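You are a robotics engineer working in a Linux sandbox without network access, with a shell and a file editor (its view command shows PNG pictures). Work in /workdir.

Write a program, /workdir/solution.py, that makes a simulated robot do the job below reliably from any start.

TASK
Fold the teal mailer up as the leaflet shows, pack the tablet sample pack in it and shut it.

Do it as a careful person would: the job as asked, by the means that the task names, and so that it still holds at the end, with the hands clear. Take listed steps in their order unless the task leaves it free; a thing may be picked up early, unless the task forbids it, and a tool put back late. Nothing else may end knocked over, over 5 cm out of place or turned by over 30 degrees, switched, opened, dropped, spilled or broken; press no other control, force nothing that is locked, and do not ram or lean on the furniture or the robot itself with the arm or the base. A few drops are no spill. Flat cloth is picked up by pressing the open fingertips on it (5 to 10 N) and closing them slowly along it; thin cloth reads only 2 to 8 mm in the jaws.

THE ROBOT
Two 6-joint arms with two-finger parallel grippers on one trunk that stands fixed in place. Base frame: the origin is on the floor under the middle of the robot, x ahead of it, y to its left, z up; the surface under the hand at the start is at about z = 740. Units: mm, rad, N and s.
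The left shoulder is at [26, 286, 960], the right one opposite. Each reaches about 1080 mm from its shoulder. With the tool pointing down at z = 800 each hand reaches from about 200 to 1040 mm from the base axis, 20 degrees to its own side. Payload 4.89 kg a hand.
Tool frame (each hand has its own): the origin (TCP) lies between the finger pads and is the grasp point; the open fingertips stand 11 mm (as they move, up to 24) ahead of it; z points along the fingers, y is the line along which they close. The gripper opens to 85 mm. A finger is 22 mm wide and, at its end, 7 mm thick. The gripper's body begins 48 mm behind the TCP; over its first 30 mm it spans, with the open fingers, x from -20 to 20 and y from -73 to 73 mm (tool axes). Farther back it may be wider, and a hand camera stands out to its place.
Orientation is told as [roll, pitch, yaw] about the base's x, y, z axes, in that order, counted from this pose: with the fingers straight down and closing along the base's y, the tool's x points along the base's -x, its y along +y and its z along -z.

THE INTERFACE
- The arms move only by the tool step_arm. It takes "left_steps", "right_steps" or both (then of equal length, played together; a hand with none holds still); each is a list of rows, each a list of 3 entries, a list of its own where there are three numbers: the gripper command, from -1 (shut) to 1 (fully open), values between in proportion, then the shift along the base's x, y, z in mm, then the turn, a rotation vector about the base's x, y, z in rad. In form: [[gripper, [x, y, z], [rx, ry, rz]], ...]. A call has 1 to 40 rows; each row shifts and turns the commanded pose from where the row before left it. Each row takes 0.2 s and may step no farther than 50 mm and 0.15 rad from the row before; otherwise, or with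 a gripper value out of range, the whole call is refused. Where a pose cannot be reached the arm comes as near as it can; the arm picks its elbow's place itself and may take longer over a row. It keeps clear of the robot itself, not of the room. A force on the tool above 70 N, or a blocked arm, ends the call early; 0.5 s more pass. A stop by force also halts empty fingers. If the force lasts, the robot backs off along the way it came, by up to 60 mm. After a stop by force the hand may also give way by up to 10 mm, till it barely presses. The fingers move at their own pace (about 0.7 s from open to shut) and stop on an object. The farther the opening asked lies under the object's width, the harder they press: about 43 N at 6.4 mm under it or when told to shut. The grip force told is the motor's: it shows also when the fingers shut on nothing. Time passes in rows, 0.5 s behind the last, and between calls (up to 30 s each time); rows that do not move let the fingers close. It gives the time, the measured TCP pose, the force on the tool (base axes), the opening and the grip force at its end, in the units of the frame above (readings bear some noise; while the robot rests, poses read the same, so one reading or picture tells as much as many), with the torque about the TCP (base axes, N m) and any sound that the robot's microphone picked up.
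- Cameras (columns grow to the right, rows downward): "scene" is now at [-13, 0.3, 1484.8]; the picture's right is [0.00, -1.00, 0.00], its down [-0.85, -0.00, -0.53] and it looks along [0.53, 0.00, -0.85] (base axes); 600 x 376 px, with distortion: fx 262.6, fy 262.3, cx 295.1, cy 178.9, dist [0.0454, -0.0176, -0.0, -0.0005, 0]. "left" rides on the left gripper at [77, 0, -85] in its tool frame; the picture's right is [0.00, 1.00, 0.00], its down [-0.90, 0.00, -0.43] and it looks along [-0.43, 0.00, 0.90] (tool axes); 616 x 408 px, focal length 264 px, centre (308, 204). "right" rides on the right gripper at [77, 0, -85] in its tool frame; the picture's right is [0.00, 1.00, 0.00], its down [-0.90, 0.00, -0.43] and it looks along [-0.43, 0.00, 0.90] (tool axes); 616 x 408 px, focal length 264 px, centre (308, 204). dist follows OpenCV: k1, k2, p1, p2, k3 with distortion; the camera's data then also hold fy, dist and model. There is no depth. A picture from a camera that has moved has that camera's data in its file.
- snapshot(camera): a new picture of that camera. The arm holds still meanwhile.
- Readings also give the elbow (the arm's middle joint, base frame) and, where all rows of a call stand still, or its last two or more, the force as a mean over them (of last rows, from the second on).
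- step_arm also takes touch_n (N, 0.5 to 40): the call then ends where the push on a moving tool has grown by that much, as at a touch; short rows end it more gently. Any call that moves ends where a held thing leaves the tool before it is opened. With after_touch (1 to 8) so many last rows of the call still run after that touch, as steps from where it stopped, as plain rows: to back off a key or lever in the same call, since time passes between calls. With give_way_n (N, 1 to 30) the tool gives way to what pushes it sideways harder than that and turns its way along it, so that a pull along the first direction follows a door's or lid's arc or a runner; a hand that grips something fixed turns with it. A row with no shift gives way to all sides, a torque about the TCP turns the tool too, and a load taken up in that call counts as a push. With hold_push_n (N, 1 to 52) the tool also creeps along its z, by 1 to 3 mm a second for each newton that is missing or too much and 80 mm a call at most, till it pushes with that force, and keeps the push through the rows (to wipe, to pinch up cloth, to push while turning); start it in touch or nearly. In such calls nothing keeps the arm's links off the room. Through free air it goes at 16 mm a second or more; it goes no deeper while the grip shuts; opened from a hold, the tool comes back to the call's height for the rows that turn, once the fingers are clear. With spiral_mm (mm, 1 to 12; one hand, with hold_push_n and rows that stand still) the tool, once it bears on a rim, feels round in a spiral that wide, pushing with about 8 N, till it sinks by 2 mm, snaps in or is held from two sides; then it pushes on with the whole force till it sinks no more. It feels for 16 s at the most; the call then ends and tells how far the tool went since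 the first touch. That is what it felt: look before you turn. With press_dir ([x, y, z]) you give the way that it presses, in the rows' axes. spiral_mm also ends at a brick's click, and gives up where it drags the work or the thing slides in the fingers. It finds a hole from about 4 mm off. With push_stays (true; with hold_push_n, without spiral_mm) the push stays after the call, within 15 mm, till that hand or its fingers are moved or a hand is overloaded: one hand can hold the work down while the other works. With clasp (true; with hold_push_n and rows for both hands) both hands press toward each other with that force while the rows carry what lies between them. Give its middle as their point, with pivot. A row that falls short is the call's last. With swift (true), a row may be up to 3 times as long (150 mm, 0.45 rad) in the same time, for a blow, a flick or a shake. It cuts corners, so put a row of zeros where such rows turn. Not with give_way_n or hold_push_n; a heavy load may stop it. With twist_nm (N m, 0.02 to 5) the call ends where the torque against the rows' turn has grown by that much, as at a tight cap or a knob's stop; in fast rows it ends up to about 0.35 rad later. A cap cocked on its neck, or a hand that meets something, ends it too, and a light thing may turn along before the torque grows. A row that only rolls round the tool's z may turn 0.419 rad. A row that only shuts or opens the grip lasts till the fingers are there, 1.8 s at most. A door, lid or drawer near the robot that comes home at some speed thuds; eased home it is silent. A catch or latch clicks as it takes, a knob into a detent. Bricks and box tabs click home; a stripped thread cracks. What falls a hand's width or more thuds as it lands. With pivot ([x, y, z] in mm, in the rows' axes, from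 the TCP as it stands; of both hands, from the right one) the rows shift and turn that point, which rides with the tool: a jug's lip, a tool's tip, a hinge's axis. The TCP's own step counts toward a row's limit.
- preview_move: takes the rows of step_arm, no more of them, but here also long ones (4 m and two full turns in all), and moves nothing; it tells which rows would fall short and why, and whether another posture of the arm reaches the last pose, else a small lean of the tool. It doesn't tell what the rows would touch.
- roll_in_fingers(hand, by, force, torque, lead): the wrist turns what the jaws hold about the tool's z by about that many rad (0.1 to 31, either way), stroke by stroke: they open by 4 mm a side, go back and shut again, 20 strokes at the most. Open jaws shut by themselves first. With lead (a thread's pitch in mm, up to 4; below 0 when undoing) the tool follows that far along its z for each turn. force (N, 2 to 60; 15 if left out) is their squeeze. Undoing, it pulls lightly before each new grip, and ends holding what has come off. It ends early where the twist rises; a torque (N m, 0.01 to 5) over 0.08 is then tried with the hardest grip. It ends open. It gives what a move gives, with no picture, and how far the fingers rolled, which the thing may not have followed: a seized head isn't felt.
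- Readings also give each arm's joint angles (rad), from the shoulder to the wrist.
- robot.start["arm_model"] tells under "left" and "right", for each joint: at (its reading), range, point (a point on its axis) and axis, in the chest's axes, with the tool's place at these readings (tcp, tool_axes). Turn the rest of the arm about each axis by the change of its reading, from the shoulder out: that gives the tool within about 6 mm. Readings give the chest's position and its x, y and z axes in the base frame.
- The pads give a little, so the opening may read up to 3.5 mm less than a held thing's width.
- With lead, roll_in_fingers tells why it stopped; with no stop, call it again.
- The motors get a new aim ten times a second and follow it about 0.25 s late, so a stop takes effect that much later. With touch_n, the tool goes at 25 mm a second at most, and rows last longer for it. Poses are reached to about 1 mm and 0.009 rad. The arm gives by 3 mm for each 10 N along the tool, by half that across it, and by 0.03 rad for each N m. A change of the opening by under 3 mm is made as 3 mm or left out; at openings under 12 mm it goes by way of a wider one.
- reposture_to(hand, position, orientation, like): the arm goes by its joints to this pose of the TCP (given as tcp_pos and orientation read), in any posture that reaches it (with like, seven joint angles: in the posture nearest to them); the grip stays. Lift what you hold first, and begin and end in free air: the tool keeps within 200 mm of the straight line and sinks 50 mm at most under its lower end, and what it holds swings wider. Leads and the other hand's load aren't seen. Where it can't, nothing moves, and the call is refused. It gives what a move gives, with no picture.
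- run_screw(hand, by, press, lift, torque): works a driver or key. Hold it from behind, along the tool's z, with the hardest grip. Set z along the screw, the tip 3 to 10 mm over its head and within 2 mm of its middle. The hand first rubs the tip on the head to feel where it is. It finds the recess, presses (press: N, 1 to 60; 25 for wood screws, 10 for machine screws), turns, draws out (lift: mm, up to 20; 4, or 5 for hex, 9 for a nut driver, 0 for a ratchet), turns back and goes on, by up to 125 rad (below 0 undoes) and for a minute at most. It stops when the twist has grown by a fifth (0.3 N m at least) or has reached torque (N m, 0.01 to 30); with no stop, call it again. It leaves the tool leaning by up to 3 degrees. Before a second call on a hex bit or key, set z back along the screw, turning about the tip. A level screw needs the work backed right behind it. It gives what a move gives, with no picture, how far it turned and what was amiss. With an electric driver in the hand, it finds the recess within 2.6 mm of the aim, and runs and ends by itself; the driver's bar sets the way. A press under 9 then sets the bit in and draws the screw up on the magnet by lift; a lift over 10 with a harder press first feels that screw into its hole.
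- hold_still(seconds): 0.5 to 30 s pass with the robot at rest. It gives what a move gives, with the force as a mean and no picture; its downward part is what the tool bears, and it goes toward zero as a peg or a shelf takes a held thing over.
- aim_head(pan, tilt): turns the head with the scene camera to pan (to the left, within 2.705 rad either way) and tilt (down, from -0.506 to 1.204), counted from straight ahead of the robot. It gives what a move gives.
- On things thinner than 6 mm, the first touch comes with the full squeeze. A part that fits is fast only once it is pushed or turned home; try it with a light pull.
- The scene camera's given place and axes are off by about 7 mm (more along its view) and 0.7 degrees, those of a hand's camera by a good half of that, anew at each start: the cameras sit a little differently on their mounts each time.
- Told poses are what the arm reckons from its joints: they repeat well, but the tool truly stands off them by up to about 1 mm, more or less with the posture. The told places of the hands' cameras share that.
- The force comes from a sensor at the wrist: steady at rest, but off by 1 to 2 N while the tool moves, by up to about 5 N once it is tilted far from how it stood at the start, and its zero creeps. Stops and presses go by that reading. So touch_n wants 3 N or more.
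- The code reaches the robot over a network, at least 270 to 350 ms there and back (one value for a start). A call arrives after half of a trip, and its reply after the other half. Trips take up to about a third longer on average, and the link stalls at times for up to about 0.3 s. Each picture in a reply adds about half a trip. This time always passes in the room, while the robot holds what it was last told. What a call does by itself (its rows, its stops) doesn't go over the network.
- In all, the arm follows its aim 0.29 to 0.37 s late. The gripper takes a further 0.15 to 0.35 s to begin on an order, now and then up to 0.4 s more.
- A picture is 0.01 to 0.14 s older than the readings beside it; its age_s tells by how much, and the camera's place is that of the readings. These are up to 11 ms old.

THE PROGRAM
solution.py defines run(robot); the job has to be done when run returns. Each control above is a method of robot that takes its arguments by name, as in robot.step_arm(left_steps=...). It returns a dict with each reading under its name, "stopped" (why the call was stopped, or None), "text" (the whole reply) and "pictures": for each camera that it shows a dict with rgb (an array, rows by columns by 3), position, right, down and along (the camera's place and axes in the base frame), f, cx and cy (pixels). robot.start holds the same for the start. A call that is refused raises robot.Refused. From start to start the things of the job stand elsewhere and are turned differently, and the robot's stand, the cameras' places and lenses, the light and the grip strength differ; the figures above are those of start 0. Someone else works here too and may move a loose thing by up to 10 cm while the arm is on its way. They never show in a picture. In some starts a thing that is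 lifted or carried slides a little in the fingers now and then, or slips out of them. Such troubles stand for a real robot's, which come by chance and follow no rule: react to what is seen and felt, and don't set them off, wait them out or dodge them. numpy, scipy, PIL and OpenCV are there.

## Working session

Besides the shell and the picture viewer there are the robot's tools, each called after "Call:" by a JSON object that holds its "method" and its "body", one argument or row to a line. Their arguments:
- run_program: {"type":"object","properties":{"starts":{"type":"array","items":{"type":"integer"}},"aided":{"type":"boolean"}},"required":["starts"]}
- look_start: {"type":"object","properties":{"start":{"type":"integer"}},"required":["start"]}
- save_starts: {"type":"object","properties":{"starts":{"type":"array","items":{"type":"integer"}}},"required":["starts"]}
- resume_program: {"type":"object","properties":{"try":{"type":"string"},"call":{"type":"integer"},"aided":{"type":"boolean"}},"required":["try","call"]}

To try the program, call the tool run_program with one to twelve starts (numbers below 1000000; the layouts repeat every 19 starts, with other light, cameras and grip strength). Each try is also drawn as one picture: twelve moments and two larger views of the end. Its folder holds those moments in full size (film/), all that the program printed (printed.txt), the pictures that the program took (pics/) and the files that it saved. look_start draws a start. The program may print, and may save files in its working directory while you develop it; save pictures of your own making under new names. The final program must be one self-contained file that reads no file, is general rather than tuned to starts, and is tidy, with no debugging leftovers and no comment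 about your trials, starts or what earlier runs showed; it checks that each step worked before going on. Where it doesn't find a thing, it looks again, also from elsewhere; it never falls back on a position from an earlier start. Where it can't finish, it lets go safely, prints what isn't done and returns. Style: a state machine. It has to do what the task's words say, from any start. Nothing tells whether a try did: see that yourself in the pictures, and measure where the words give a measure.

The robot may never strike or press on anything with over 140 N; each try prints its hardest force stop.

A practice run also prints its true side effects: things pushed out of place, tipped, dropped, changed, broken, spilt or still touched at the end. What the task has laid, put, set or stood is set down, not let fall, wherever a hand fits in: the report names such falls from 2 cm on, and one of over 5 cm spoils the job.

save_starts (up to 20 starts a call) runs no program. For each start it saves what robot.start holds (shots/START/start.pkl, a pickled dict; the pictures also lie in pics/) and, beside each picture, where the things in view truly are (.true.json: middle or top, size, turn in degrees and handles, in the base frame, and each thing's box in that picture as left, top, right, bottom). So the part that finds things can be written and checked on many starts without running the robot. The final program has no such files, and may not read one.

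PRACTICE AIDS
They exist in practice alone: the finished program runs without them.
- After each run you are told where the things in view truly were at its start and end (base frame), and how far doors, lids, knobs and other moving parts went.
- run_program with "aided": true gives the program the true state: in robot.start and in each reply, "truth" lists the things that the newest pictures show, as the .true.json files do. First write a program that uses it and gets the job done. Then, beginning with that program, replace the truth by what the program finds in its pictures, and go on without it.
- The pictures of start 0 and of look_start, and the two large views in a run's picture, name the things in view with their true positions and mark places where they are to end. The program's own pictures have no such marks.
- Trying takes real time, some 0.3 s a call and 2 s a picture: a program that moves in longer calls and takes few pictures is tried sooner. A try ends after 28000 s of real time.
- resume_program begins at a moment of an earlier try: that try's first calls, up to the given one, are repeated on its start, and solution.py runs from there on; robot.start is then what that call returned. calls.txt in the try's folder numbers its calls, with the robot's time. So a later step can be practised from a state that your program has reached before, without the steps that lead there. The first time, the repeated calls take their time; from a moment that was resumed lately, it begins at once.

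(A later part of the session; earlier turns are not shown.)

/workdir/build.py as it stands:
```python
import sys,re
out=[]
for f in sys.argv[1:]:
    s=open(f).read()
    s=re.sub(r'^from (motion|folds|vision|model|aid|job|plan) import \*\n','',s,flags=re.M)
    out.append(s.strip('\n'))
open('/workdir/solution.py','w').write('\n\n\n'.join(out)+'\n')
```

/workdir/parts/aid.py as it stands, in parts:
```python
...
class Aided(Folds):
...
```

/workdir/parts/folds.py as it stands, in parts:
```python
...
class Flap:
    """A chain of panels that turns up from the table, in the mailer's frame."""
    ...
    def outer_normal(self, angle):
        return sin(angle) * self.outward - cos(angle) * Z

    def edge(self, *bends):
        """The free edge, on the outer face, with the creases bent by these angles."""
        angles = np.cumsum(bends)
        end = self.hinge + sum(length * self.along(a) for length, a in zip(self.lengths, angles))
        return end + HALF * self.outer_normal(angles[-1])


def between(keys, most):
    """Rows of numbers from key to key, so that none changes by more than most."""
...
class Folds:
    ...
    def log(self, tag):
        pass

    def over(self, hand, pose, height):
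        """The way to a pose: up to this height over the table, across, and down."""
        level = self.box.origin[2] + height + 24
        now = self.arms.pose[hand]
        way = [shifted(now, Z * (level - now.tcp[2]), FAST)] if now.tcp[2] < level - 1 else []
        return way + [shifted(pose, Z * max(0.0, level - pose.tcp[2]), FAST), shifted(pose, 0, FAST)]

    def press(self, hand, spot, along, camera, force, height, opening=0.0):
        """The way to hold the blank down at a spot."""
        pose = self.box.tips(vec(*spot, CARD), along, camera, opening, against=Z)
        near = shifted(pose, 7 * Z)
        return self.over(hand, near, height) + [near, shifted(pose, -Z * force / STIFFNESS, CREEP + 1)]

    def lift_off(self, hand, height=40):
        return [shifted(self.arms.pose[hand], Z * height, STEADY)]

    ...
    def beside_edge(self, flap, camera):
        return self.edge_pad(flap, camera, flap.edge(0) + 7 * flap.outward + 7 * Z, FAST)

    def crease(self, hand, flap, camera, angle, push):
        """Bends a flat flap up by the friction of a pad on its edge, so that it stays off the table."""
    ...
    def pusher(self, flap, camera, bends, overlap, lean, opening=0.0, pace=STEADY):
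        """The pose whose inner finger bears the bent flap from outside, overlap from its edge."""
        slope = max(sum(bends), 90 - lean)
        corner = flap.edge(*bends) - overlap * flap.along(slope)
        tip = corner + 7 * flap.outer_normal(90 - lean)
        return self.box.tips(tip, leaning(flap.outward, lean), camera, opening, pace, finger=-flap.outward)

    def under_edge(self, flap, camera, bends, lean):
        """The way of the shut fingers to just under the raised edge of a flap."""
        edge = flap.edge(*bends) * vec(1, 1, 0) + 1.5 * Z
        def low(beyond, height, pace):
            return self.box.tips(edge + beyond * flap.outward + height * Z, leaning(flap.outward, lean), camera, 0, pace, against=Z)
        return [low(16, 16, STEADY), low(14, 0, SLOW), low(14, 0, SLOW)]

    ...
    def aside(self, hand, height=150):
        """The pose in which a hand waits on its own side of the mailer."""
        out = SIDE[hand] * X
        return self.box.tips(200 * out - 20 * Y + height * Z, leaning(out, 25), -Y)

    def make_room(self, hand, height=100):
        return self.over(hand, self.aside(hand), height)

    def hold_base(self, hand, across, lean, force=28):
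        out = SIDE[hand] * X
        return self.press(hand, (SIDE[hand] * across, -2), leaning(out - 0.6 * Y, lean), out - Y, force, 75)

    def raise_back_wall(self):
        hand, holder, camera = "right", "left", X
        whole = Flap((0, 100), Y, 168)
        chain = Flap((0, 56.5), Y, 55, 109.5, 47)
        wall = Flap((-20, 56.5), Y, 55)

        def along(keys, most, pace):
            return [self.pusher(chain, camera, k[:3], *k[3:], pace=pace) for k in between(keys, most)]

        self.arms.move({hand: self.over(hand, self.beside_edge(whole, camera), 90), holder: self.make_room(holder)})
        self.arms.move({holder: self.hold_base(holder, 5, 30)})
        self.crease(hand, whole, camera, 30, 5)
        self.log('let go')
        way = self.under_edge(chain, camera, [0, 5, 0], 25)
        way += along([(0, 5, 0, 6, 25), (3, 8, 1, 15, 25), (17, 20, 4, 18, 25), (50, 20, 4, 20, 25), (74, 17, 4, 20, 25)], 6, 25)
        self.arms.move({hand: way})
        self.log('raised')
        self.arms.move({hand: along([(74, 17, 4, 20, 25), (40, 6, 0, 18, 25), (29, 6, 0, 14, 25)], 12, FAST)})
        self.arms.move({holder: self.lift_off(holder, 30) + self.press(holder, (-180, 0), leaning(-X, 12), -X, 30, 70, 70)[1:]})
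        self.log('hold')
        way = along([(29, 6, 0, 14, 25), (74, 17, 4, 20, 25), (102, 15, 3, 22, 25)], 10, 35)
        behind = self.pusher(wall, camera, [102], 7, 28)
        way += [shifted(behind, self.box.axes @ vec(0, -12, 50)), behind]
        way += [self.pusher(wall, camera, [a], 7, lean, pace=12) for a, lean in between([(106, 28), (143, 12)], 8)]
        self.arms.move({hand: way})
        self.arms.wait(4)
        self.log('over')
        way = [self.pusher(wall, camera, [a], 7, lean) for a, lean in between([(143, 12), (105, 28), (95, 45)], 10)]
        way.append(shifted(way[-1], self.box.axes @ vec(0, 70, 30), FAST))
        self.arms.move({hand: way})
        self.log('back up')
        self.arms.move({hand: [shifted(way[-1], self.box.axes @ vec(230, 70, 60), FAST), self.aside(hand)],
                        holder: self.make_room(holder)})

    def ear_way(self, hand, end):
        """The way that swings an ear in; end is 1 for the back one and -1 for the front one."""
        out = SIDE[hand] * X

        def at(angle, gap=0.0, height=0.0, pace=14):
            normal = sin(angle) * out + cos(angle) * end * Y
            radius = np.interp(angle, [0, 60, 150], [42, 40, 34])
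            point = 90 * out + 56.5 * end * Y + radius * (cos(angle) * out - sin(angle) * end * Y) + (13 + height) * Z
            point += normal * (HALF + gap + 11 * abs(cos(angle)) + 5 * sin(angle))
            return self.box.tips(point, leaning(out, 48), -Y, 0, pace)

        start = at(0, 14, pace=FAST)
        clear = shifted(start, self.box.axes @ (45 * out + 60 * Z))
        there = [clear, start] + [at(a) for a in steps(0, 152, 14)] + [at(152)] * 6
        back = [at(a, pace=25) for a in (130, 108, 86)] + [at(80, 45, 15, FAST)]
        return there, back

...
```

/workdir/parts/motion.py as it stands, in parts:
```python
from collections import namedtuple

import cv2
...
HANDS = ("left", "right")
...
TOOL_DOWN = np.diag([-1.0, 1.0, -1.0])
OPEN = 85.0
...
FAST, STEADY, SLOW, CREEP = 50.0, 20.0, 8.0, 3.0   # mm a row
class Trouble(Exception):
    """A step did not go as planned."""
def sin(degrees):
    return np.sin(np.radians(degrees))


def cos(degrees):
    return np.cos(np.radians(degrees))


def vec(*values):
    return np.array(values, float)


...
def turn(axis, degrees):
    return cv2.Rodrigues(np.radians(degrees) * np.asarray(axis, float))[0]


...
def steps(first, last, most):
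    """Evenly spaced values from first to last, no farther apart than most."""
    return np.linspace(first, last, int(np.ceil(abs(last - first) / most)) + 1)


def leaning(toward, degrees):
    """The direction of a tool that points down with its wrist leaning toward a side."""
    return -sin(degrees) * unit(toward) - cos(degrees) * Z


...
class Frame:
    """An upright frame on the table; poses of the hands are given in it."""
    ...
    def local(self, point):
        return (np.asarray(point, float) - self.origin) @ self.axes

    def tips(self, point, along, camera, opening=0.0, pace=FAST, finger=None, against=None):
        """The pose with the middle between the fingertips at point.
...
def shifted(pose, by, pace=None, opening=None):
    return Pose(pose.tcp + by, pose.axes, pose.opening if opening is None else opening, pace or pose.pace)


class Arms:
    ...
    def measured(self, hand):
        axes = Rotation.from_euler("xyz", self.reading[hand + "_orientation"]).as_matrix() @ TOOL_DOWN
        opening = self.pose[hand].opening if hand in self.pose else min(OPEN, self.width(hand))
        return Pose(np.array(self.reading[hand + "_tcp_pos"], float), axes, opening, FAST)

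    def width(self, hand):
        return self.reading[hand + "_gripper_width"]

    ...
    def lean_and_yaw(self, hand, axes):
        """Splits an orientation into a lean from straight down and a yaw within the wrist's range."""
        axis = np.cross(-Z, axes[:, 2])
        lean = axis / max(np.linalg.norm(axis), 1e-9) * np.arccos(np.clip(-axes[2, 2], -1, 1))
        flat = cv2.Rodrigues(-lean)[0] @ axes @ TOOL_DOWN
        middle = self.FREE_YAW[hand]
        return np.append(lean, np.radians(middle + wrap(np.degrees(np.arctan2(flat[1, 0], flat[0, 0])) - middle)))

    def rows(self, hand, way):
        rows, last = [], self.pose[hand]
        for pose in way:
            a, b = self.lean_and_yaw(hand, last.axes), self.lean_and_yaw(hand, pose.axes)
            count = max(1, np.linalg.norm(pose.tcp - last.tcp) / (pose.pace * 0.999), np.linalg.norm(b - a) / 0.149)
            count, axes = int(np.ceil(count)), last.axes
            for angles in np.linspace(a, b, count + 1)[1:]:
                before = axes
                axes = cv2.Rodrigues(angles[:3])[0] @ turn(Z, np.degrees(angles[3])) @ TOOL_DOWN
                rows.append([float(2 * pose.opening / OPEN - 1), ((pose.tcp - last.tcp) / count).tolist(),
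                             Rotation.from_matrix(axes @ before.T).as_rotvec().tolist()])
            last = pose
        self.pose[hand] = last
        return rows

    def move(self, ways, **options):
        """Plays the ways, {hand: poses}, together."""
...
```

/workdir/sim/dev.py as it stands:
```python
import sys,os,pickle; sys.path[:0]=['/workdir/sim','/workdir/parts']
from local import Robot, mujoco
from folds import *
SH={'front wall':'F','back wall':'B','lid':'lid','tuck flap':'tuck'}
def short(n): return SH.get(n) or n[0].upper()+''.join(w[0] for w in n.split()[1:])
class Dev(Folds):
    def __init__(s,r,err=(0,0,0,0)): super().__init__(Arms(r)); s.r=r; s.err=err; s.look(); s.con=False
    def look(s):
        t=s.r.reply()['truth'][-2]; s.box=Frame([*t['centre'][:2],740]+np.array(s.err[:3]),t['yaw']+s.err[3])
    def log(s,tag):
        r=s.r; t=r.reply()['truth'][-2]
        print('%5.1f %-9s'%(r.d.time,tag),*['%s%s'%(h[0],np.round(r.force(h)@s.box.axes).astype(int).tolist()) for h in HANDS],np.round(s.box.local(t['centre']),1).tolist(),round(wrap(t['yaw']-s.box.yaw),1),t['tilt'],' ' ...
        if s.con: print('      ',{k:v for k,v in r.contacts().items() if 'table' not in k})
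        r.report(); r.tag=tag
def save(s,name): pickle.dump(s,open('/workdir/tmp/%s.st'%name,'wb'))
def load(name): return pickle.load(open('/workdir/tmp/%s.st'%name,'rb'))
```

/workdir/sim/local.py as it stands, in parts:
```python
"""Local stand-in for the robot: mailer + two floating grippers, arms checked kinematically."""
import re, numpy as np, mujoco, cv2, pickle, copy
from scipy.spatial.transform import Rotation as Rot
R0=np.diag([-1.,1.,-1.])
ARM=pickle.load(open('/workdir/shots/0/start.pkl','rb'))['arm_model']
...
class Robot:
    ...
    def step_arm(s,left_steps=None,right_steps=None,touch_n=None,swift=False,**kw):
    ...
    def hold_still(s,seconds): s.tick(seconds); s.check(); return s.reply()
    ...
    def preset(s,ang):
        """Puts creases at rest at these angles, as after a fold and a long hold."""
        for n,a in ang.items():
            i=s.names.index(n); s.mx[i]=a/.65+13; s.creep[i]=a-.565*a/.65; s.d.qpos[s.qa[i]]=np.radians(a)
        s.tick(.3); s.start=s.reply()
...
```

Call:
{"method": "run_program", "body": {
  "starts": [0],
  "aided": true
}}

```text
start 0: the program ran to its end; ended at 99 s after 25 calls; force stops 0; side effects: none; picture: runs/017_start0/film.png
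truly, at the start (base frame, mm): teal mailer middle [462.0, -131.0, 741.0], turned -58.0 degrees; tablet sample pack middle [451.0, 106.0, 754.0], turned -131.0 degrees; teal mailer inside top [465.0, -129.0, 743.0], turned -58.0 degrees; teal mailer left lid wing middle [549.0, 45.0, 741.0], turned to 0.0 degrees (shut 90.0, open 0.0); teal mailer tuck flap middle [669.0, 0.0, 741.0], turned to -0.0 degrees (shut 90.0, open 0.0); teal mailer right inner wall middle [559.0, -285.0, 741.0], turned to 0.0 degrees (shut 90.0, open 0.0); teal mailer right wall top middle [543.0, -260.0, 741.0], turned to 0.0 degrees (shut 90.0, open 0.0); teal mailer lid middle [602.0, -42.0, 741.0], turned to -0.0 degrees (shut 90.0, open 0.0); yellow plug middle [470.0, -544.0, 747.0], turned 0.0 degrees; teal mailer right front ear middle [453.0, -272.0, 741.0], turned to -0.0 degrees (shut 90.0, open 0.0); teal mailer right outer wall middle [526.0, -234.0, 741.0], turned to -0.0 degrees (shut 90.0, open 0.0); teal mailer left back ear middle [470.0, 10.0, 741.0], turned to 0.0 degrees (shut 90.0, open 0.0); teal mailer right back ear middle [593.0, -184.0, 741.0], turned to 0.0 degrees (shut 90.0, open 0.0); green plug middle [390.0, -544.0, 747.0], turned 0.0 degrees; red plug middle [430.0, -588.0, 747.0], turned 0.0 degrees; teal mailer back wall middle [533.0, -86.0, 741.0], turned to -0.0 degrees (shut 90.0, open 0.0)
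truly, at the end (base frame, mm): teal mailer middle [360.0, -130.0, 742.0], turned -90.0 degrees; tablet sample pack middle [661.0, 150.0, 754.0], turned -180.0 degrees; teal mailer inside top [364.0, -130.0, 744.0], turned -90.0 degrees; teal mailer right lid wing middle [523.0, -233.0, 763.0], turned to 0.2 degrees (shut 90.0, open 0.0); teal mailer left inner wall middle [361.0, 52.0, 742.0], turned to 0.1 degrees (shut 90.0, open 0.0); teal mailer left wall top middle [360.0, 22.0, 742.0], turned to -0.1 degrees (shut 90.0, open 0.0); teal mailer left front ear middle [300.0, -15.0, 769.0], turned to -0.6 degrees (shut 90.0, open 0.0); teal mailer left outer wall middle [360.0, -9.0, 742.0], turned to -0.0 degrees (shut 90.0, open 0.0); teal mailer tuck flap middle [595.0, -131.0, 792.0], turned to 0.8 degrees (shut 90.0, open 0.0); teal mailer lid middle [522.0, -131.0, 763.0], turned to 20.9 degrees (shut 90.0, open 0.0); teal mailer left back ear middle [443.0, -16.0, 742.0], turned to 0.2 degrees (shut 90.0, open 0.0); teal mailer right back ear middle [442.0, -245.0, 742.0], turned to 0.3 degrees (shut 90.0, open 0.0); teal mailer back wall middle [444.0, -130.0, 742.0], turned to 1.8 degrees (shut 90.0, open 0.0); teal mailer left lid wing middle [524.0, -29.0, 763.0], turned to 0.1 degrees (shut 90.0, open 0.0); teal mailer front wall middle [299.0, -130.0, 770.0], turned to 80.8 degrees (shut 90.0, open 0.0); teal mailer right outer wall middle [359.0, -251.0, 743.0], turned to 0.3 degrees (shut 90.0, open 0.0)
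truly, parts that move: teal mailer left lid wing turns from 90 (shut) to 0 (open) degrees: 0 at the start, 0 to 0.1 on the way, 0.1 at the end; teal mailer tuck flap turns from 90 (shut) to 0 (open) degrees: -0 at the start, -0 to 9 on the way, 0.8 at the end; teal mailer right inner wall turns from 90 (shut) to 0 (open) degrees: 0 at the start, 0 to 0 on the way, -0 at the end; teal mailer right wall top turns from 90 (shut) to 0 (open) degrees: 0 at the start, 0 to 0 on the way, -0 at the end; teal mailer lid turns from 90 (shut) to 0 (open) degrees: -0 at the start, -0.1 to 24.2 on the way, 20.9 at the end; teal mailer right front ear turns from 90 (shut) to 0 (open) degrees: -0 at the start, -8.8 to -0 on the way, -0.6 at the end; teal mailer right outer wall turns from 90 (shut) to 0 (open) degrees: -0 at the start, -0 to 0.4 on the way, 0.3 at the end; teal mailer left back ear turns from 90 (shut) to 0 (open) degrees: 0 at the start, 0 to 0.3 on the way, 0.2 at the end
```

```bash
cd /workdir && cat runs/017_start0/log.txt | cut -c1-330; tail -3 runs/017_start0/calls.txt | cut -c1-300
```

```text
  5.3 picked    l[0, 0, -2] e1 w52 r[0, 0, 0] e0 w85 [0, 0, 1] 0 0 
 23.2 creased   l[-6, 0, 31] e14 w0 r[2, -15, 7] e4 w42 [1, 2, 1] 0 0 F=43
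 25.2 let go    l[-6, 0, 31] e14 w0 r[0, 0, 0] e2 w40 [1, 2, 1] 0 0 F=17
 35.7 over      l[-5, 1, 30] e14 w0 r[2, -7, 5] e2 w0 [1, 3, 1] 0 0 F=139 Lfe=-9 Rfe=-9
 39.5 front up  l[0, -1, -2] e2 w0 r[0, -1, 0] e1 w0 [0, 2, 2] 0 0 F=81
 48.7 gripped   l[0, 0, 0] e2 w0 r[0, 0, 1] e2 w3 [1, 2, 2] 0 0 F=90
 53.6 carried   l[0, 0, 0] e2 w0 r[1, -1, 1] e2 w40 [0, 2, 2] 0 0 F=81
 67.4 creased   l[-3, -3, 22] e12 w0 r[0, 10, 4] e5 w41 [0, 0, 1] 0 0 B=4 F=81 lid=24 tuck=9
 69.5 let go    l[-3, -3, 23] e12 w0 r[0, 0, 0] e1 w40 [0, 0, 1] 0 0 F=81 lid=4
 75.7 raised    l[-3, -5, 22] e12 w0 r[1, 0, 0] e1 w0 [1, -3, 1] 0 0 F=81 lid=21
 83.3 hold      l[1, -2, 28] e13 w72 r[1, 0, 0] e1 w0 [0, -2, 2] 0 0 B=2 F=81 lid=21
 94.7 over      l[1, -2, 28] e13 w72 r[1, 0, 0] e1 w0 [0, -2, 2] 0 0 B=2 F=81 lid=21
 97.5 back up   l[1, -2, 28] e13 w72 r[1, 0, 1] e1 w0 [0, -2, 2] 0 0 B=2 F=81 lid=21
TROUBLE stopped in row 3 (left hand): the held thing left the tool; the commanded pose is now the measured one
 99.0 trouble   l[0, 0, -1] e0 w69 r[2, 0, 0] e0 w0 [0, -2, 2] 0 1 B=2 F=81 lid=21
23 94.7 s hold_still
24 97.5 s step_arm
25 99.0 s step_arm
```

```bash
cd /workdir && ls runs/017_start0/film; python -c "
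import cv2; im=cv2.imread('runs/017_start0/film.png'); print(im.shape)
import glob
f=sorted(glob.glob('runs/017_start0/film/*')); print(cv2.imread(f[0]).shape)"
```

```text
00_0s.png
01_5s.png
02_11s.png
03_19s.png
04_25s.png
05_45s.png
06_51s.png
07_67s.png
08_76s.png
09_83s.png
10_97s.png
11_99s.png
(1000, 1280, 3)
(400, 640, 3)
```

View /workdir/runs/017_start0/film.png

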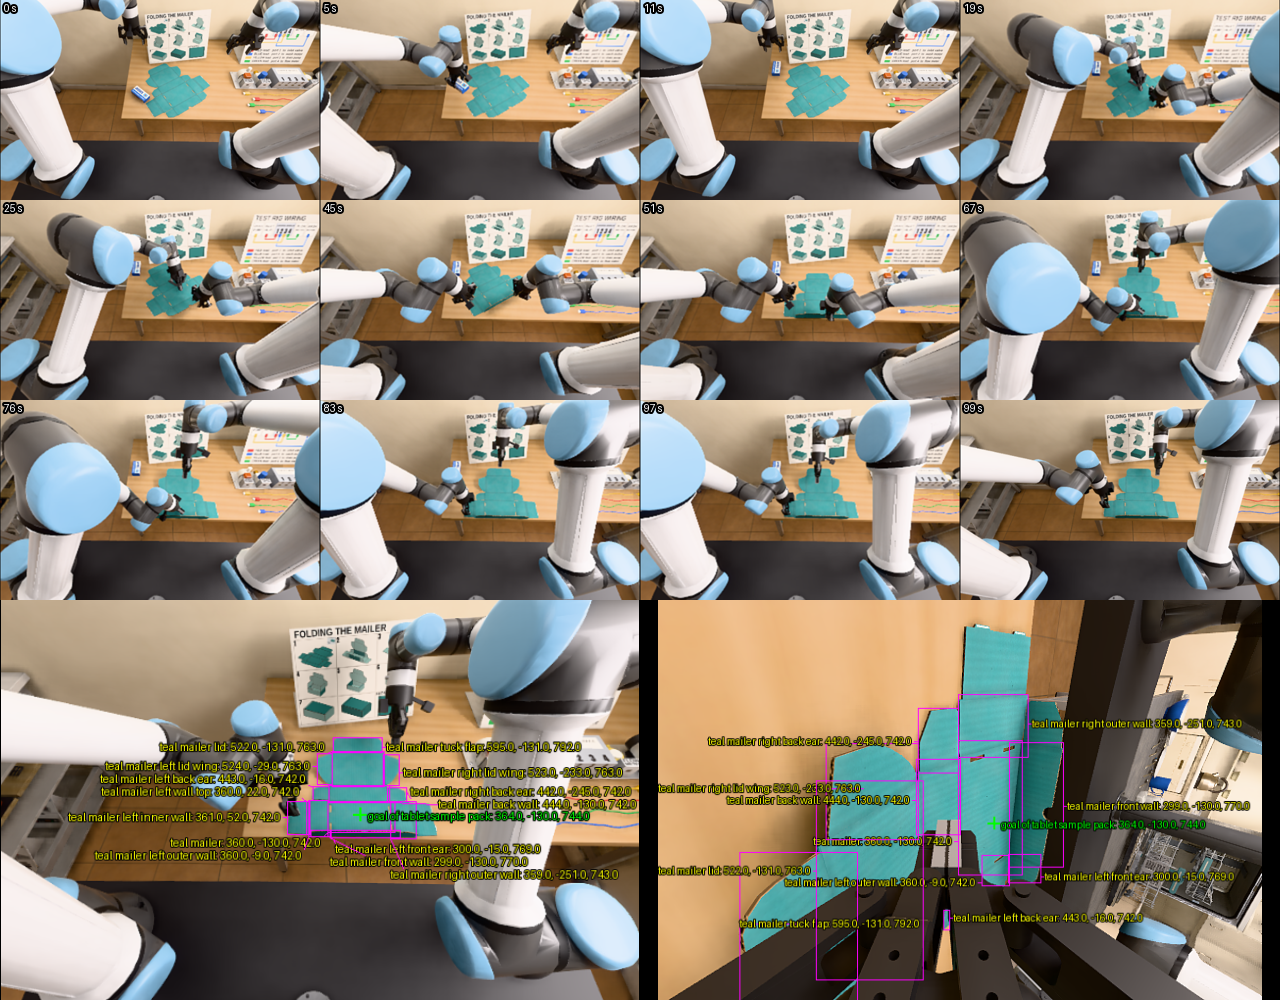

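```bash
cd /workdir && grep -n "69.5\|67.4" runs/017_start0/calls.txt; cat > tmp/e4.py <<'E'
def run(robot):
    j=Aided(robot); a=j.arms; j.box=Frame([360,-130,740],-90)
    chain = Flap((0, 56.5), Y, 55, 109.5, 47); camera=X
    def along(keys, most, pace): return [j.pusher(chain, camera, k[:3], *k[3:], pace=pace) for k in between(keys, most)]
    a.move({'right':j.under_edge(chain, camera, [0, 5, 0], 25)}); j.log('under')
    for p in along([(0, 5, 0, 6, 25), (3, 8, 1, 15, 25), (17, 20, 4, 18, 25), (50, 20, 4, 20, 25)], 4, 25):
        a.move({'right':[p]}); j.log(str(np.round(j.box.local(p.tcp+p.axes[:,2]*23.6)).astype(int).tolist()))
E
python build.py parts/motion.py parts/folds.py parts/aid.py tmp/e4.py
```

```text
17:17 67.4 s step_arm
18:18 69.5 s step_arm
```

Call:
{"method": "resume_program", "body": {
  "try": "017_start0",
  "call": 18,
  "aided": true
}}

```text
start 0: the program ran to its end; ended at 92 s after 18 calls; force stops 0; side effects: post is still touched; picture: runs/018_start0/film.png
truly, at the start (base frame, mm): teal mailer middle [462.0, -131.0, 741.0], turned -58.0 degrees; tablet sample pack middle [451.0, 106.0, 754.0], turned -131.0 degrees; teal mailer inside top [465.0, -129.0, 743.0], turned -58.0 degrees; teal mailer left lid wing middle [549.0, 45.0, 741.0], turned to 0.0 degrees (shut 90.0, open 0.0); teal mailer tuck flap middle [669.0, 0.0, 741.0], turned to -0.0 degrees (shut 90.0, open 0.0); teal mailer right inner wall middle [559.0, -285.0, 741.0], turned to 0.0 degrees (shut 90.0, open 0.0); teal mailer right wall top middle [543.0, -260.0, 741.0], turned to 0.0 degrees (shut 90.0, open 0.0); teal mailer lid middle [602.0, -42.0, 741.0], turned to -0.0 degrees (shut 90.0, open 0.0); yellow plug middle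 [470.0, -544.0, 747.0], turned 0.0 degrees; teal mailer right front ear middle [453.0, -272.0, 741.0], turned to -0.0 degrees (shut 90.0, open 0.0); teal mailer right outer wall middle [526.0, -234.0, 741.0], turned to -0.0 degrees (shut 90.0, open 0.0); teal mailer left back ear middle [470.0, 10.0, 741.0], turned to 0.0 degrees (shut 90.0, open 0.0); teal mailer right back ear middle [593.0, -184.0, 741.0], turned to 0.0 degrees (shut 90.0, open 0.0); green plug middle [390.0, -544.0, 747.0], turned 0.0 degrees; red plug middle [430.0, -588.0, 747.0], turned 0.0 degrees; teal mailer back wall middle [533.0, -86.0, 741.0], turned to -0.0 degrees (shut 90.0, open 0.0)
truly, at the end (base frame, mm): teal mailer middle [358.0, -131.0, 741.0], turned -90.0 degrees; tablet sample pack middle [661.0, 150.0, 754.0], turned -180.0 degrees; teal mailer inside top [362.0, -131.0, 743.0], turned -90.0 degrees; teal mailer front wall middle [297.0, -131.0, 768.0], turned to 80.7 degrees (shut 90.0, open 0.0); teal mailer back wall middle [442.0, -131.0, 741.0], turned to -0.0 degrees (shut 90.0, open 0.0); teal mailer left outer wall middle [358.0, -10.0, 742.0], turned to 0.2 degrees (shut 90.0, open 0.0); teal mailer left front ear middle [297.0, -16.0, 767.0], turned to -0.6 degrees (shut 90.0, open 0.0); teal mailer left back ear middle [441.0, -16.0, 742.0], turned to 0.2 degrees (shut 90.0, open 0.0); teal mailer right outer wall middle [358.0, -252.0, 742.0], turned to 0.6 degrees (shut 90.0, open 0.0); teal mailer left wall top middle [359.0, 21.0, 742.0], turned to 0.0 degrees (shut 90.0, open 0.0); teal mailer right front ear middle [297.0, -245.0, 767.0], turned to -0.6 degrees (shut 90.0, open 0.0); teal mailer tuck flap middle [591.0, -132.0, 796.0], turned to 0.8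 degrees (shut 90.0, open 0.0); teal mailer right back ear middle [440.0, -246.0, 742.0], turned to 0.4 degrees (shut 90.0, open 0.0); teal mailer lid middle [520.0, -131.0, 764.0], turned to 24.1 degrees (shut 90.0, open 0.0); teal mailer left inner wall middle [359.0, 51.0, 742.0], turned to -0.0 degrees (shut 90.0, open 0.0); teal mailer right wall top middle [358.0, -283.0, 742.0], turned to -0.0 degrees (shut 90.0, open 0.0)
truly, parts that move: teal mailer left lid wing turns from 90 (shut) to 0 (open) degrees: 0 at the start, 0 to 0.1 on the way, 0.1 at the end; teal mailer tuck flap turns from 90 (shut) to 0 (open) degrees: -0 at the start, -0 to 12.6 on the way, 0.8 at the end; teal mailer right inner wall turns from 90 (shut) to 0 (open) degrees: 0 at the start, 0 to 0 on the way, -0 at the end; teal mailer right wall top turns from 90 (shut) to 0 (open) degrees: 0 at the start, 0 to 0 on the way, -0 at the end; teal mailer lid turns from 90 (shut) to 0 (open) degrees: -0 at the start, -0.1 to 59.3 on the way, 24.1 at the end; teal mailer right front ear turns from 90 (shut) to 0 (open) degrees: -0 at the start, -8.8 to -0 on the way, -0.6 at the end; teal mailer right outer wall turns from 90 (shut) to 0 (open) degrees: -0 at the start, -0 to 0.6 on the way, 0.6 at the end; teal mailer left back ear turns from 90 (shut) to 0 (open) degrees: 0 at the start, 0 to 0.3 on the way, 0.2 at the end
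```

```bash
cd /workdir && cat runs/018*/log.txt | cut -c1-330
```

```text
 71.9 under     l[-3, -3, 22] e0 w0 r[1, 0, 0] e1 w0 [0, 2, 1] 0 0 F=81 lid=4
 73.1 [0, 271, 5] l[-3, -5, 23] e1 w0 r[1, 14, 2] e5 w0 [0, 0, 1] 0 0 F=81 lid=5
 74.2 [0, 270, 9] l[-3, -5, 24] e1 w0 r[1, 15, 2] e7 w0 [0, 0, 1] 0 0 F=81 lid=7
 75.4 [0, 267, 13] l[-3, -7, 23] e2 w0 r[2, 16, 3] e6 w0 [0, -2, 1] 0 0 F=81 lid=8 tuck=2
 76.6 [0, 265, 17] l[-3, -8, 24] e2 w0 r[1, 18, 4] e8 w0 [1, -2, 1] 0 0 F=81 lid=9 tuck=4
 77.8 [0, 260, 38] l[-3, -8, 23] e2 w0 r[0, 16, 4] e7 w0 [1, -2, 1] 0 0 F=81 lid=15 tuck=8
 78.9 [0, 253, 57] l[-3, -7, 23] e2 w0 r[1, 12, 5] e6 w0 [1, -2, 1] 0 0 F=81 lid=22 tuck=11
 80.1 [0, 243, 76] l[-3, -8, 23] e2 w0 r[1, 10, 5] e5 w0 [1, -2, 1] 0 0 F=81 lid=29 tuck=13
 81.3 [0, 232, 94] l[-3, -8, 24] e2 w0 r[1, 7, 4] e4 w0 [1, -2, 1] 0 0 F=81 lid=38 tuck=10
 82.5 [0, 224, 105] l[-3, -7, 23] e2 w0 r[1, 5, 3] e3 w0 [1, -2, 1] 0 0 B=2 F=81 lid=41 tuck=8
 83.6 [0, 216, 115] l[-3, -7, 23] e2 w0 r[1, 4, 3] e2 w0 [1, -2, 1] 0 0 B=4 F=81 lid=44 tuck=8
 84.8 [0, 207, 125] l[-3, -7, 23] e2 w0 r[1, 3, 3] e2 w0 [1, -2, 1] 0 0 B=6 F=81 lid=46 tuck=7
 86.0 [0, 197, 134] l[-3, -7, 23] e2 w0 r[1, 1, 1] e1 w0 [1, -2, 1] 0 0 B=8 F=81 lid=48 tuck=5
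 87.1 [0, 187, 143] l[-3, -7, 23] e2 w0 r[1, 2, 1] e0 w0 [1, -2, 1] 0 0 B=10 F=81 lid=50 tuck=5
 88.3 [0, 176, 151] l[-3, -7, 23] e2 w0 r[0, 1, -1] e0 w0 [1, -2, 1] 0 0 B=14 F=81 lid=51 tuck=5
 89.5 [0, 166, 158] l[-3, -7, 23] e2 w0 r[1, 1, -1] e1 w0 [1, -2, 1] 0 0 B=14 F=81 lid=55 tuck=5
 90.6 [0, 155, 164] l[-3, -7, 23] e2 w0 r[1, 1, -1] e0 w0 [1, -2, 1] 0 0 B=14 F=81 lid=59 tuck=5
 91.8 [0, 144, 169] l[-2, -6, 23] e1 w0 r[0, 0, 0] e1 w0 [1, -2, 1] 0 0 F=81 lid=24
```

```bash
cd /workdir && python - <<'E'
s=open('parts/folds.py').read()
i=s.index('    def raise_back_wall'); k=s.index('    def ear_way')
s=s[:i]+'''    def raise_back_wall(self):
        hand, holder = "right", "left"
        whole = Flap((0, 100), Y, 168)
        chain = Flap((77, 56.5), Y, 55, 135)
        wall = Flap((30, 56.5), Y, 48)

        def bearing(back, lid, lean=42, pace=30):
            """The finger lies across the tuck flap's side edge, behind it."""
            normal = chain.outer_normal(back + lid)
            corner = chain.edge(back, lid) - 15 * (sin(lean) * X + cos(lean) * Z)
            tip = corner + 7 * (cos(lean) * X - sin(lean) * Z) * max(0, -normal[2]) + 11 * Y * normal[1]
            return self.box.tips(tip, leaning(X, lean), Y, 0, pace)

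        def on_table(across, height, pace):
            return self.box.tips((across, 247, height), leaning(X, 36), Y, 0, pace, against=Z)

        def on_wall(angle, pace=12, gap=0.0):
            return self.box.tips(wall.edge(angle) + gap * wall.outer_normal(angle), leaning(X + 0.3 * Y, 42), Y, 0, pace,
                                 against=wall.outer_normal(angle))

        self.arms.move({hand: self.over(hand, self.beside_edge(whole, X), 90), holder: self.make_room(holder)})
        self.arms.move({holder: self.hold_base(holder, 5, 30, 36)})
        self.crease(hand, whole, X, 35, 5)
        self.log('let go')
        way = self.over(hand, on_table(100, 30, FAST), 60) + [on_table(100, 1, SLOW), on_table(100, 1, SLOW), on_table(77, 1, 6)]
        self.arms.move({hand: way})
        self.log('under')
        self.arms.move({hand: [bearing(*k) for k in between([(4, 12), (17, 20), (74, 18)], 8)]})
        self.log('raised')
        self.arms.move({hand: [bearing(*k) for k in between([(74, 18), (30, 6)], 12)],
                        holder: [self.arms.pose[holder]] * 8 + self.lift_off(holder, 30)
                        + self.press(holder, (-180, 0), leaning(-X, 12), -X, 30, 70, 70)[1:]})
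        self.log('hold')
        way = [bearing(*k) for k in between([(30, 6), (74, 18), (104, 16)], 10)]
        way += [shifted(on_wall(104, 25), self.box.axes @ vec(10, -14, 50)), on_wall(104, 25)]
        self.arms.move({hand: way + [on_wall(a) for a in steps(104, 143, 8)]})
        self.arms.wait(4)
        self.log('over')
        way = [on_wall(a, STEADY) for a in (130, 115, 100, 85)] + [on_wall(80, STEADY, 40)]
        way.append(shifted(way[-1], self.box.axes @ vec(200, 0, 60), FAST))
        self.arms.move({hand: way})
        self.log('back up')
        self.arms.move({hand: [self.aside(hand)], holder: self.make_room(holder)})

'''+s[k:]
open('parts/folds.py','w').write(s)

s=open('parts/motion.py').read()
i=s.index('    def rows(')
s=s[:i]+'''    def refine(self, hand, way):
        """One pose for each row of the way."""
        poses, last = [], self.pose[hand]
        for pose in way:
            a, b = self.lean_and_yaw(hand, last.axes), self.lean_and_yaw(hand, pose.axes)
            count = max(1, np.linalg.norm(pose.tcp - last.tcp) / (pose.pace * 0.999), np.linalg.norm(b - a) / 0.149)
            for share in np.linspace(0, 1, int(np.ceil(count)) + 1)[1:]:
                angles = a + share * (b - a)
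                axes = cv2.Rodrigues(angles[:3])[0] @ turn(Z, np.degrees(angles[3])) @ TOOL_DOWN
                poses.append(pose._replace(tcp=last.tcp + share * (pose.tcp - last.tcp), axes=axes))
            last = pose
        return poses

    def rows(self, hand, poses):
        rows = []
        for pose in poses:
            last, self.pose[hand] = self.pose[hand], pose
            rows.append([float(2 * pose.opening / OPEN - 1), (pose.tcp - last.tcp).tolist(),
                         Rotation.from_matrix(pose.axes @ last.axes.T).as_rotvec().tolist()])
        return rows

    def move(self, ways, holding=None):
        """Plays the ways, {hand: poses}, together. holding names a hand that must keep its load."""
        left = {hand: self.refine(hand, ways.get(hand) or [self.pose[hand]]) for hand in HANDS}
        moving = list(ways)
        while any(left.values()):
            count = min(40, max(map(len, left.values())))
            poses = {hand: (own + (own[-1:] or [self.pose[hand]]) * count)[:count] for hand, own in left.items()}
            self.reading = self.robot.step_arm(**{hand + "_steps": self.rows(hand, poses[hand]) for hand in moving})
            stop = self.reading["stopped"]
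            if not stop:
                left = {hand: own[count:] for hand, own in left.items()}
                continue
            row = re.search(r"row (\\d+)", stop)
            done = int(row.group(1)) - 1 if row else count - 1
            for hand in HANDS:
                self.pose[hand] = self.measured(hand)._replace(opening=poses[hand][done].opening)
            if "left the tool" not in stop or holding and holding + " hand" in stop:
                raise Trouble(stop)
            left = {hand: self.refine(hand, left[hand][done:] or poses[hand][-1:]) for hand in HANDS}
            moving = HANDS

    def wait(self, seconds):
        self.reading = self.robot.hold_still(seconds=seconds)
'''
s=s.replace("from collections import namedtuple\n","import re\nfrom collections import namedtuple\n").replace("        opening = self.pose[hand].opening if hand in self.pose else min(OPEN, self.width(hand))\n","").replace("axes, opening, FAST)\n\n    def width","axes, min(OPEN, self.width(hand)), FAST)\n\n    def width")
open('parts/motion.py','w').write(s)
E
cd sim && cat > t1.py <<'E'
from dev import *
for e in [(0,0,0,0),(2,2,0,0),(-2,-2,1,0)]:
    r=Robot((400,-100),-90); r.preset({'front wall':84}); j=Dev(r,e)
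    j.raise_back_wall(); j.log('end')
E
time python t1.py | cut -c1-220
```

```text
 13.7 creased   l[0, -1, 41] r[-3, 9, 5] [-0.2, -0.3, 1.3] 0.2 0.0 F=84 B=2 lid=32 tuck=8
 15.6 let go    l[0, -1, 41] r[0, 0, 0] [-0.1, -0.2, 1.3] 0.2 0.0 F=84 lid=10
 20.7 under     l[0, 0, 41] r[0, 0, 0] [-0.1, 0.0, 1.3] 0.2 0.0 F=84 lid=10
   ! right joint6 margin 0.0; right UNREACHABLE -57.3
 24.0 raised    l[0, 0, 41] r[0, 1, 0] [-0.1, 0.0, 1.3] 0.3 0.0 F=84 B=69 lid=25 tuck=1
   ! right UNREACHABLE -62.0; right joint6 margin 0.0
 29.9 hold      l[0, 1, 34] r[0, 0, 0] [-0.2, 0.2, 1.4] 0.3 0.0 F=83 B=31 lid=11
   ! right UNREACHABLE -62.0; right joint6 margin 0.0
 40.6 over      l[0, -3, 34] r[0, 6, 5] [-0.5, -2.7, 1.3] -0.1 0.1 F=84 B=138 lid=13 Rbe=-5 Lbe=-5 Lwt=-1
   ! right UNREACHABLE -74.5; right joint6 margin 0.0
 43.7 back up   l[0, -2, 34] r[0, 0, 0] [-0.5, -0.9, 1.4] 0.3 0.0 F=84 B=81 lid=12 Lwt=-1
   ! right UNREACHABLE -162.2; right joint6 margin 0.0
 48.8 end       l[0, 0, 0] r[0, 0, 0] [-0.4, -0.9, 1.4] 0.3 0.0 F=84 B=80 lid=12
   ! right UNREACHABLE -129.9; right joint6 margin 0.0
 13.7 creased   l[0, -1, 41] r[-5, 9, 4] [1.8, -2.2, 1.3] 0.5 0.0 F=84 B=5 lid=27 tuck=9
   ! l camera | left front ear 6.9
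 15.6 let go    l[0, -1, 41] r[0, 0, 0] [1.9, -2.1, 1.3] 0.5 0.0 F=84 lid=7
   ! l camera | left front ear 7.0
 20.7 under     l[0, 0, 41] r[0, 0, 0] [1.9, -1.9, 1.3] 0.4 0.0 F=84 lid=8
   ! l camera | left front ear 7.0; right joint6 margin 0.0; right UNREACHABLE -56.2
 24.0 raised    l[0, 0, 41] r[0, 1, 0] [1.8, -2.0, 1.3] 0.5 0.0 F=84 B=72 lid=20 tuck=1
   ! right UNREACHABLE -60.3; right joint6 margin 0.0; l camera | left front ear 7.0
 29.9 hold      l[0, 1, 34] r[0, 0, 0] [1.7, -1.8, 1.4] 0.5 0.0 F=83 B=33 lid=8
   ! right UNREACHABLE -60.3; right joint6 margin 0.0; l camera | left front ear 7.0
 40.6 over      l[0, -3, 34] r[1, 6, 4] [1.4, -4.6, 1.4] 0.1 0.0 F=84 B=137 lid=9 Rbe=-4 Lbe=-4
   ! right UNREACHABLE -72.3; right joint6 margin 0.0
 43.7 back up   l[-1, -2, 33] r[0, 0, 0] [1.4, -2.8, 1.4] 0.5 0.0 F=85 B=81 lid=8
   ! right UNREACHABLE -161.0; right joint6 margin 0.0; r link | lid 0.7
 48.8 end       l[0, 0, 0] r[0, 0, 0] [1.4, -2.8, 1.4] 0.5 0.0 F=84 B=80 lid=8
   ! right UNREACHABLE -128.6; right joint6 margin 0.0
 13.7 creased   l[0, -1, 39] r[1, 9, 5] [-2.1, 1.6, 0.3] -0.1 0.0 F=84 lid=34 tuck=9
 15.6 let go    l[0, -1, 39] r[0, 0, 0] [-2.0, 1.8, 0.3] -0.1 0.0 F=84 lid=12
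 20.7 under     l[0, 0, 39] r[0, 0, 0] [-2.0, 2.0, 0.3] -0.1 0.0 F=84 lid=12
   ! right joint6 margin 0.0; right UNREACHABLE -58.5
 24.0 raised    l[0, 0, 39] r[0, 1, 0] [-2.0, 2.0, 0.3] -0.1 0.0 F=84 B=68 lid=28 tuck=2
   ! right UNREACHABLE -63.6; right joint6 margin 0.0
 29.9 hold      l[0, 1, 31] r[0, 0, 0] [-2.1, 2.2, 0.4] 0.0 0.0 F=83 B=31 lid=12
   ! right UNREACHABLE -63.6; right joint6 margin 0.0
 40.6 over      l[0, -3, 31] r[1, 6, 5] [-2.3, -0.9, 0.3] -0.5 0.1 F=84 B=138 lid=14 Rbe=-5 Lbe=-5 Lwt=-1
   ! right UNREACHABLE -76.7; right joint6 margin 0.0
 43.7 back up   l[0, -2, 31] r[0, 0, 0] [-2.3, 1.0, 0.4] -0.1 0.0 F=84 B=82 lid=13 Lwt=-1
   ! right UNREACHABLE -163.4; right joint6 margin 0.0
 48.8 end       l[0, 0, 0] r[0, 0, 0] [-2.3, 1.0, 0.4] -0.1 0.0 F=84 B=81 lid=13
   ! right UNREACHABLE -131.1; right joint6 margin 0.0
real	1m22.758s
user	1m22.502s
sys	0m0.158s
```

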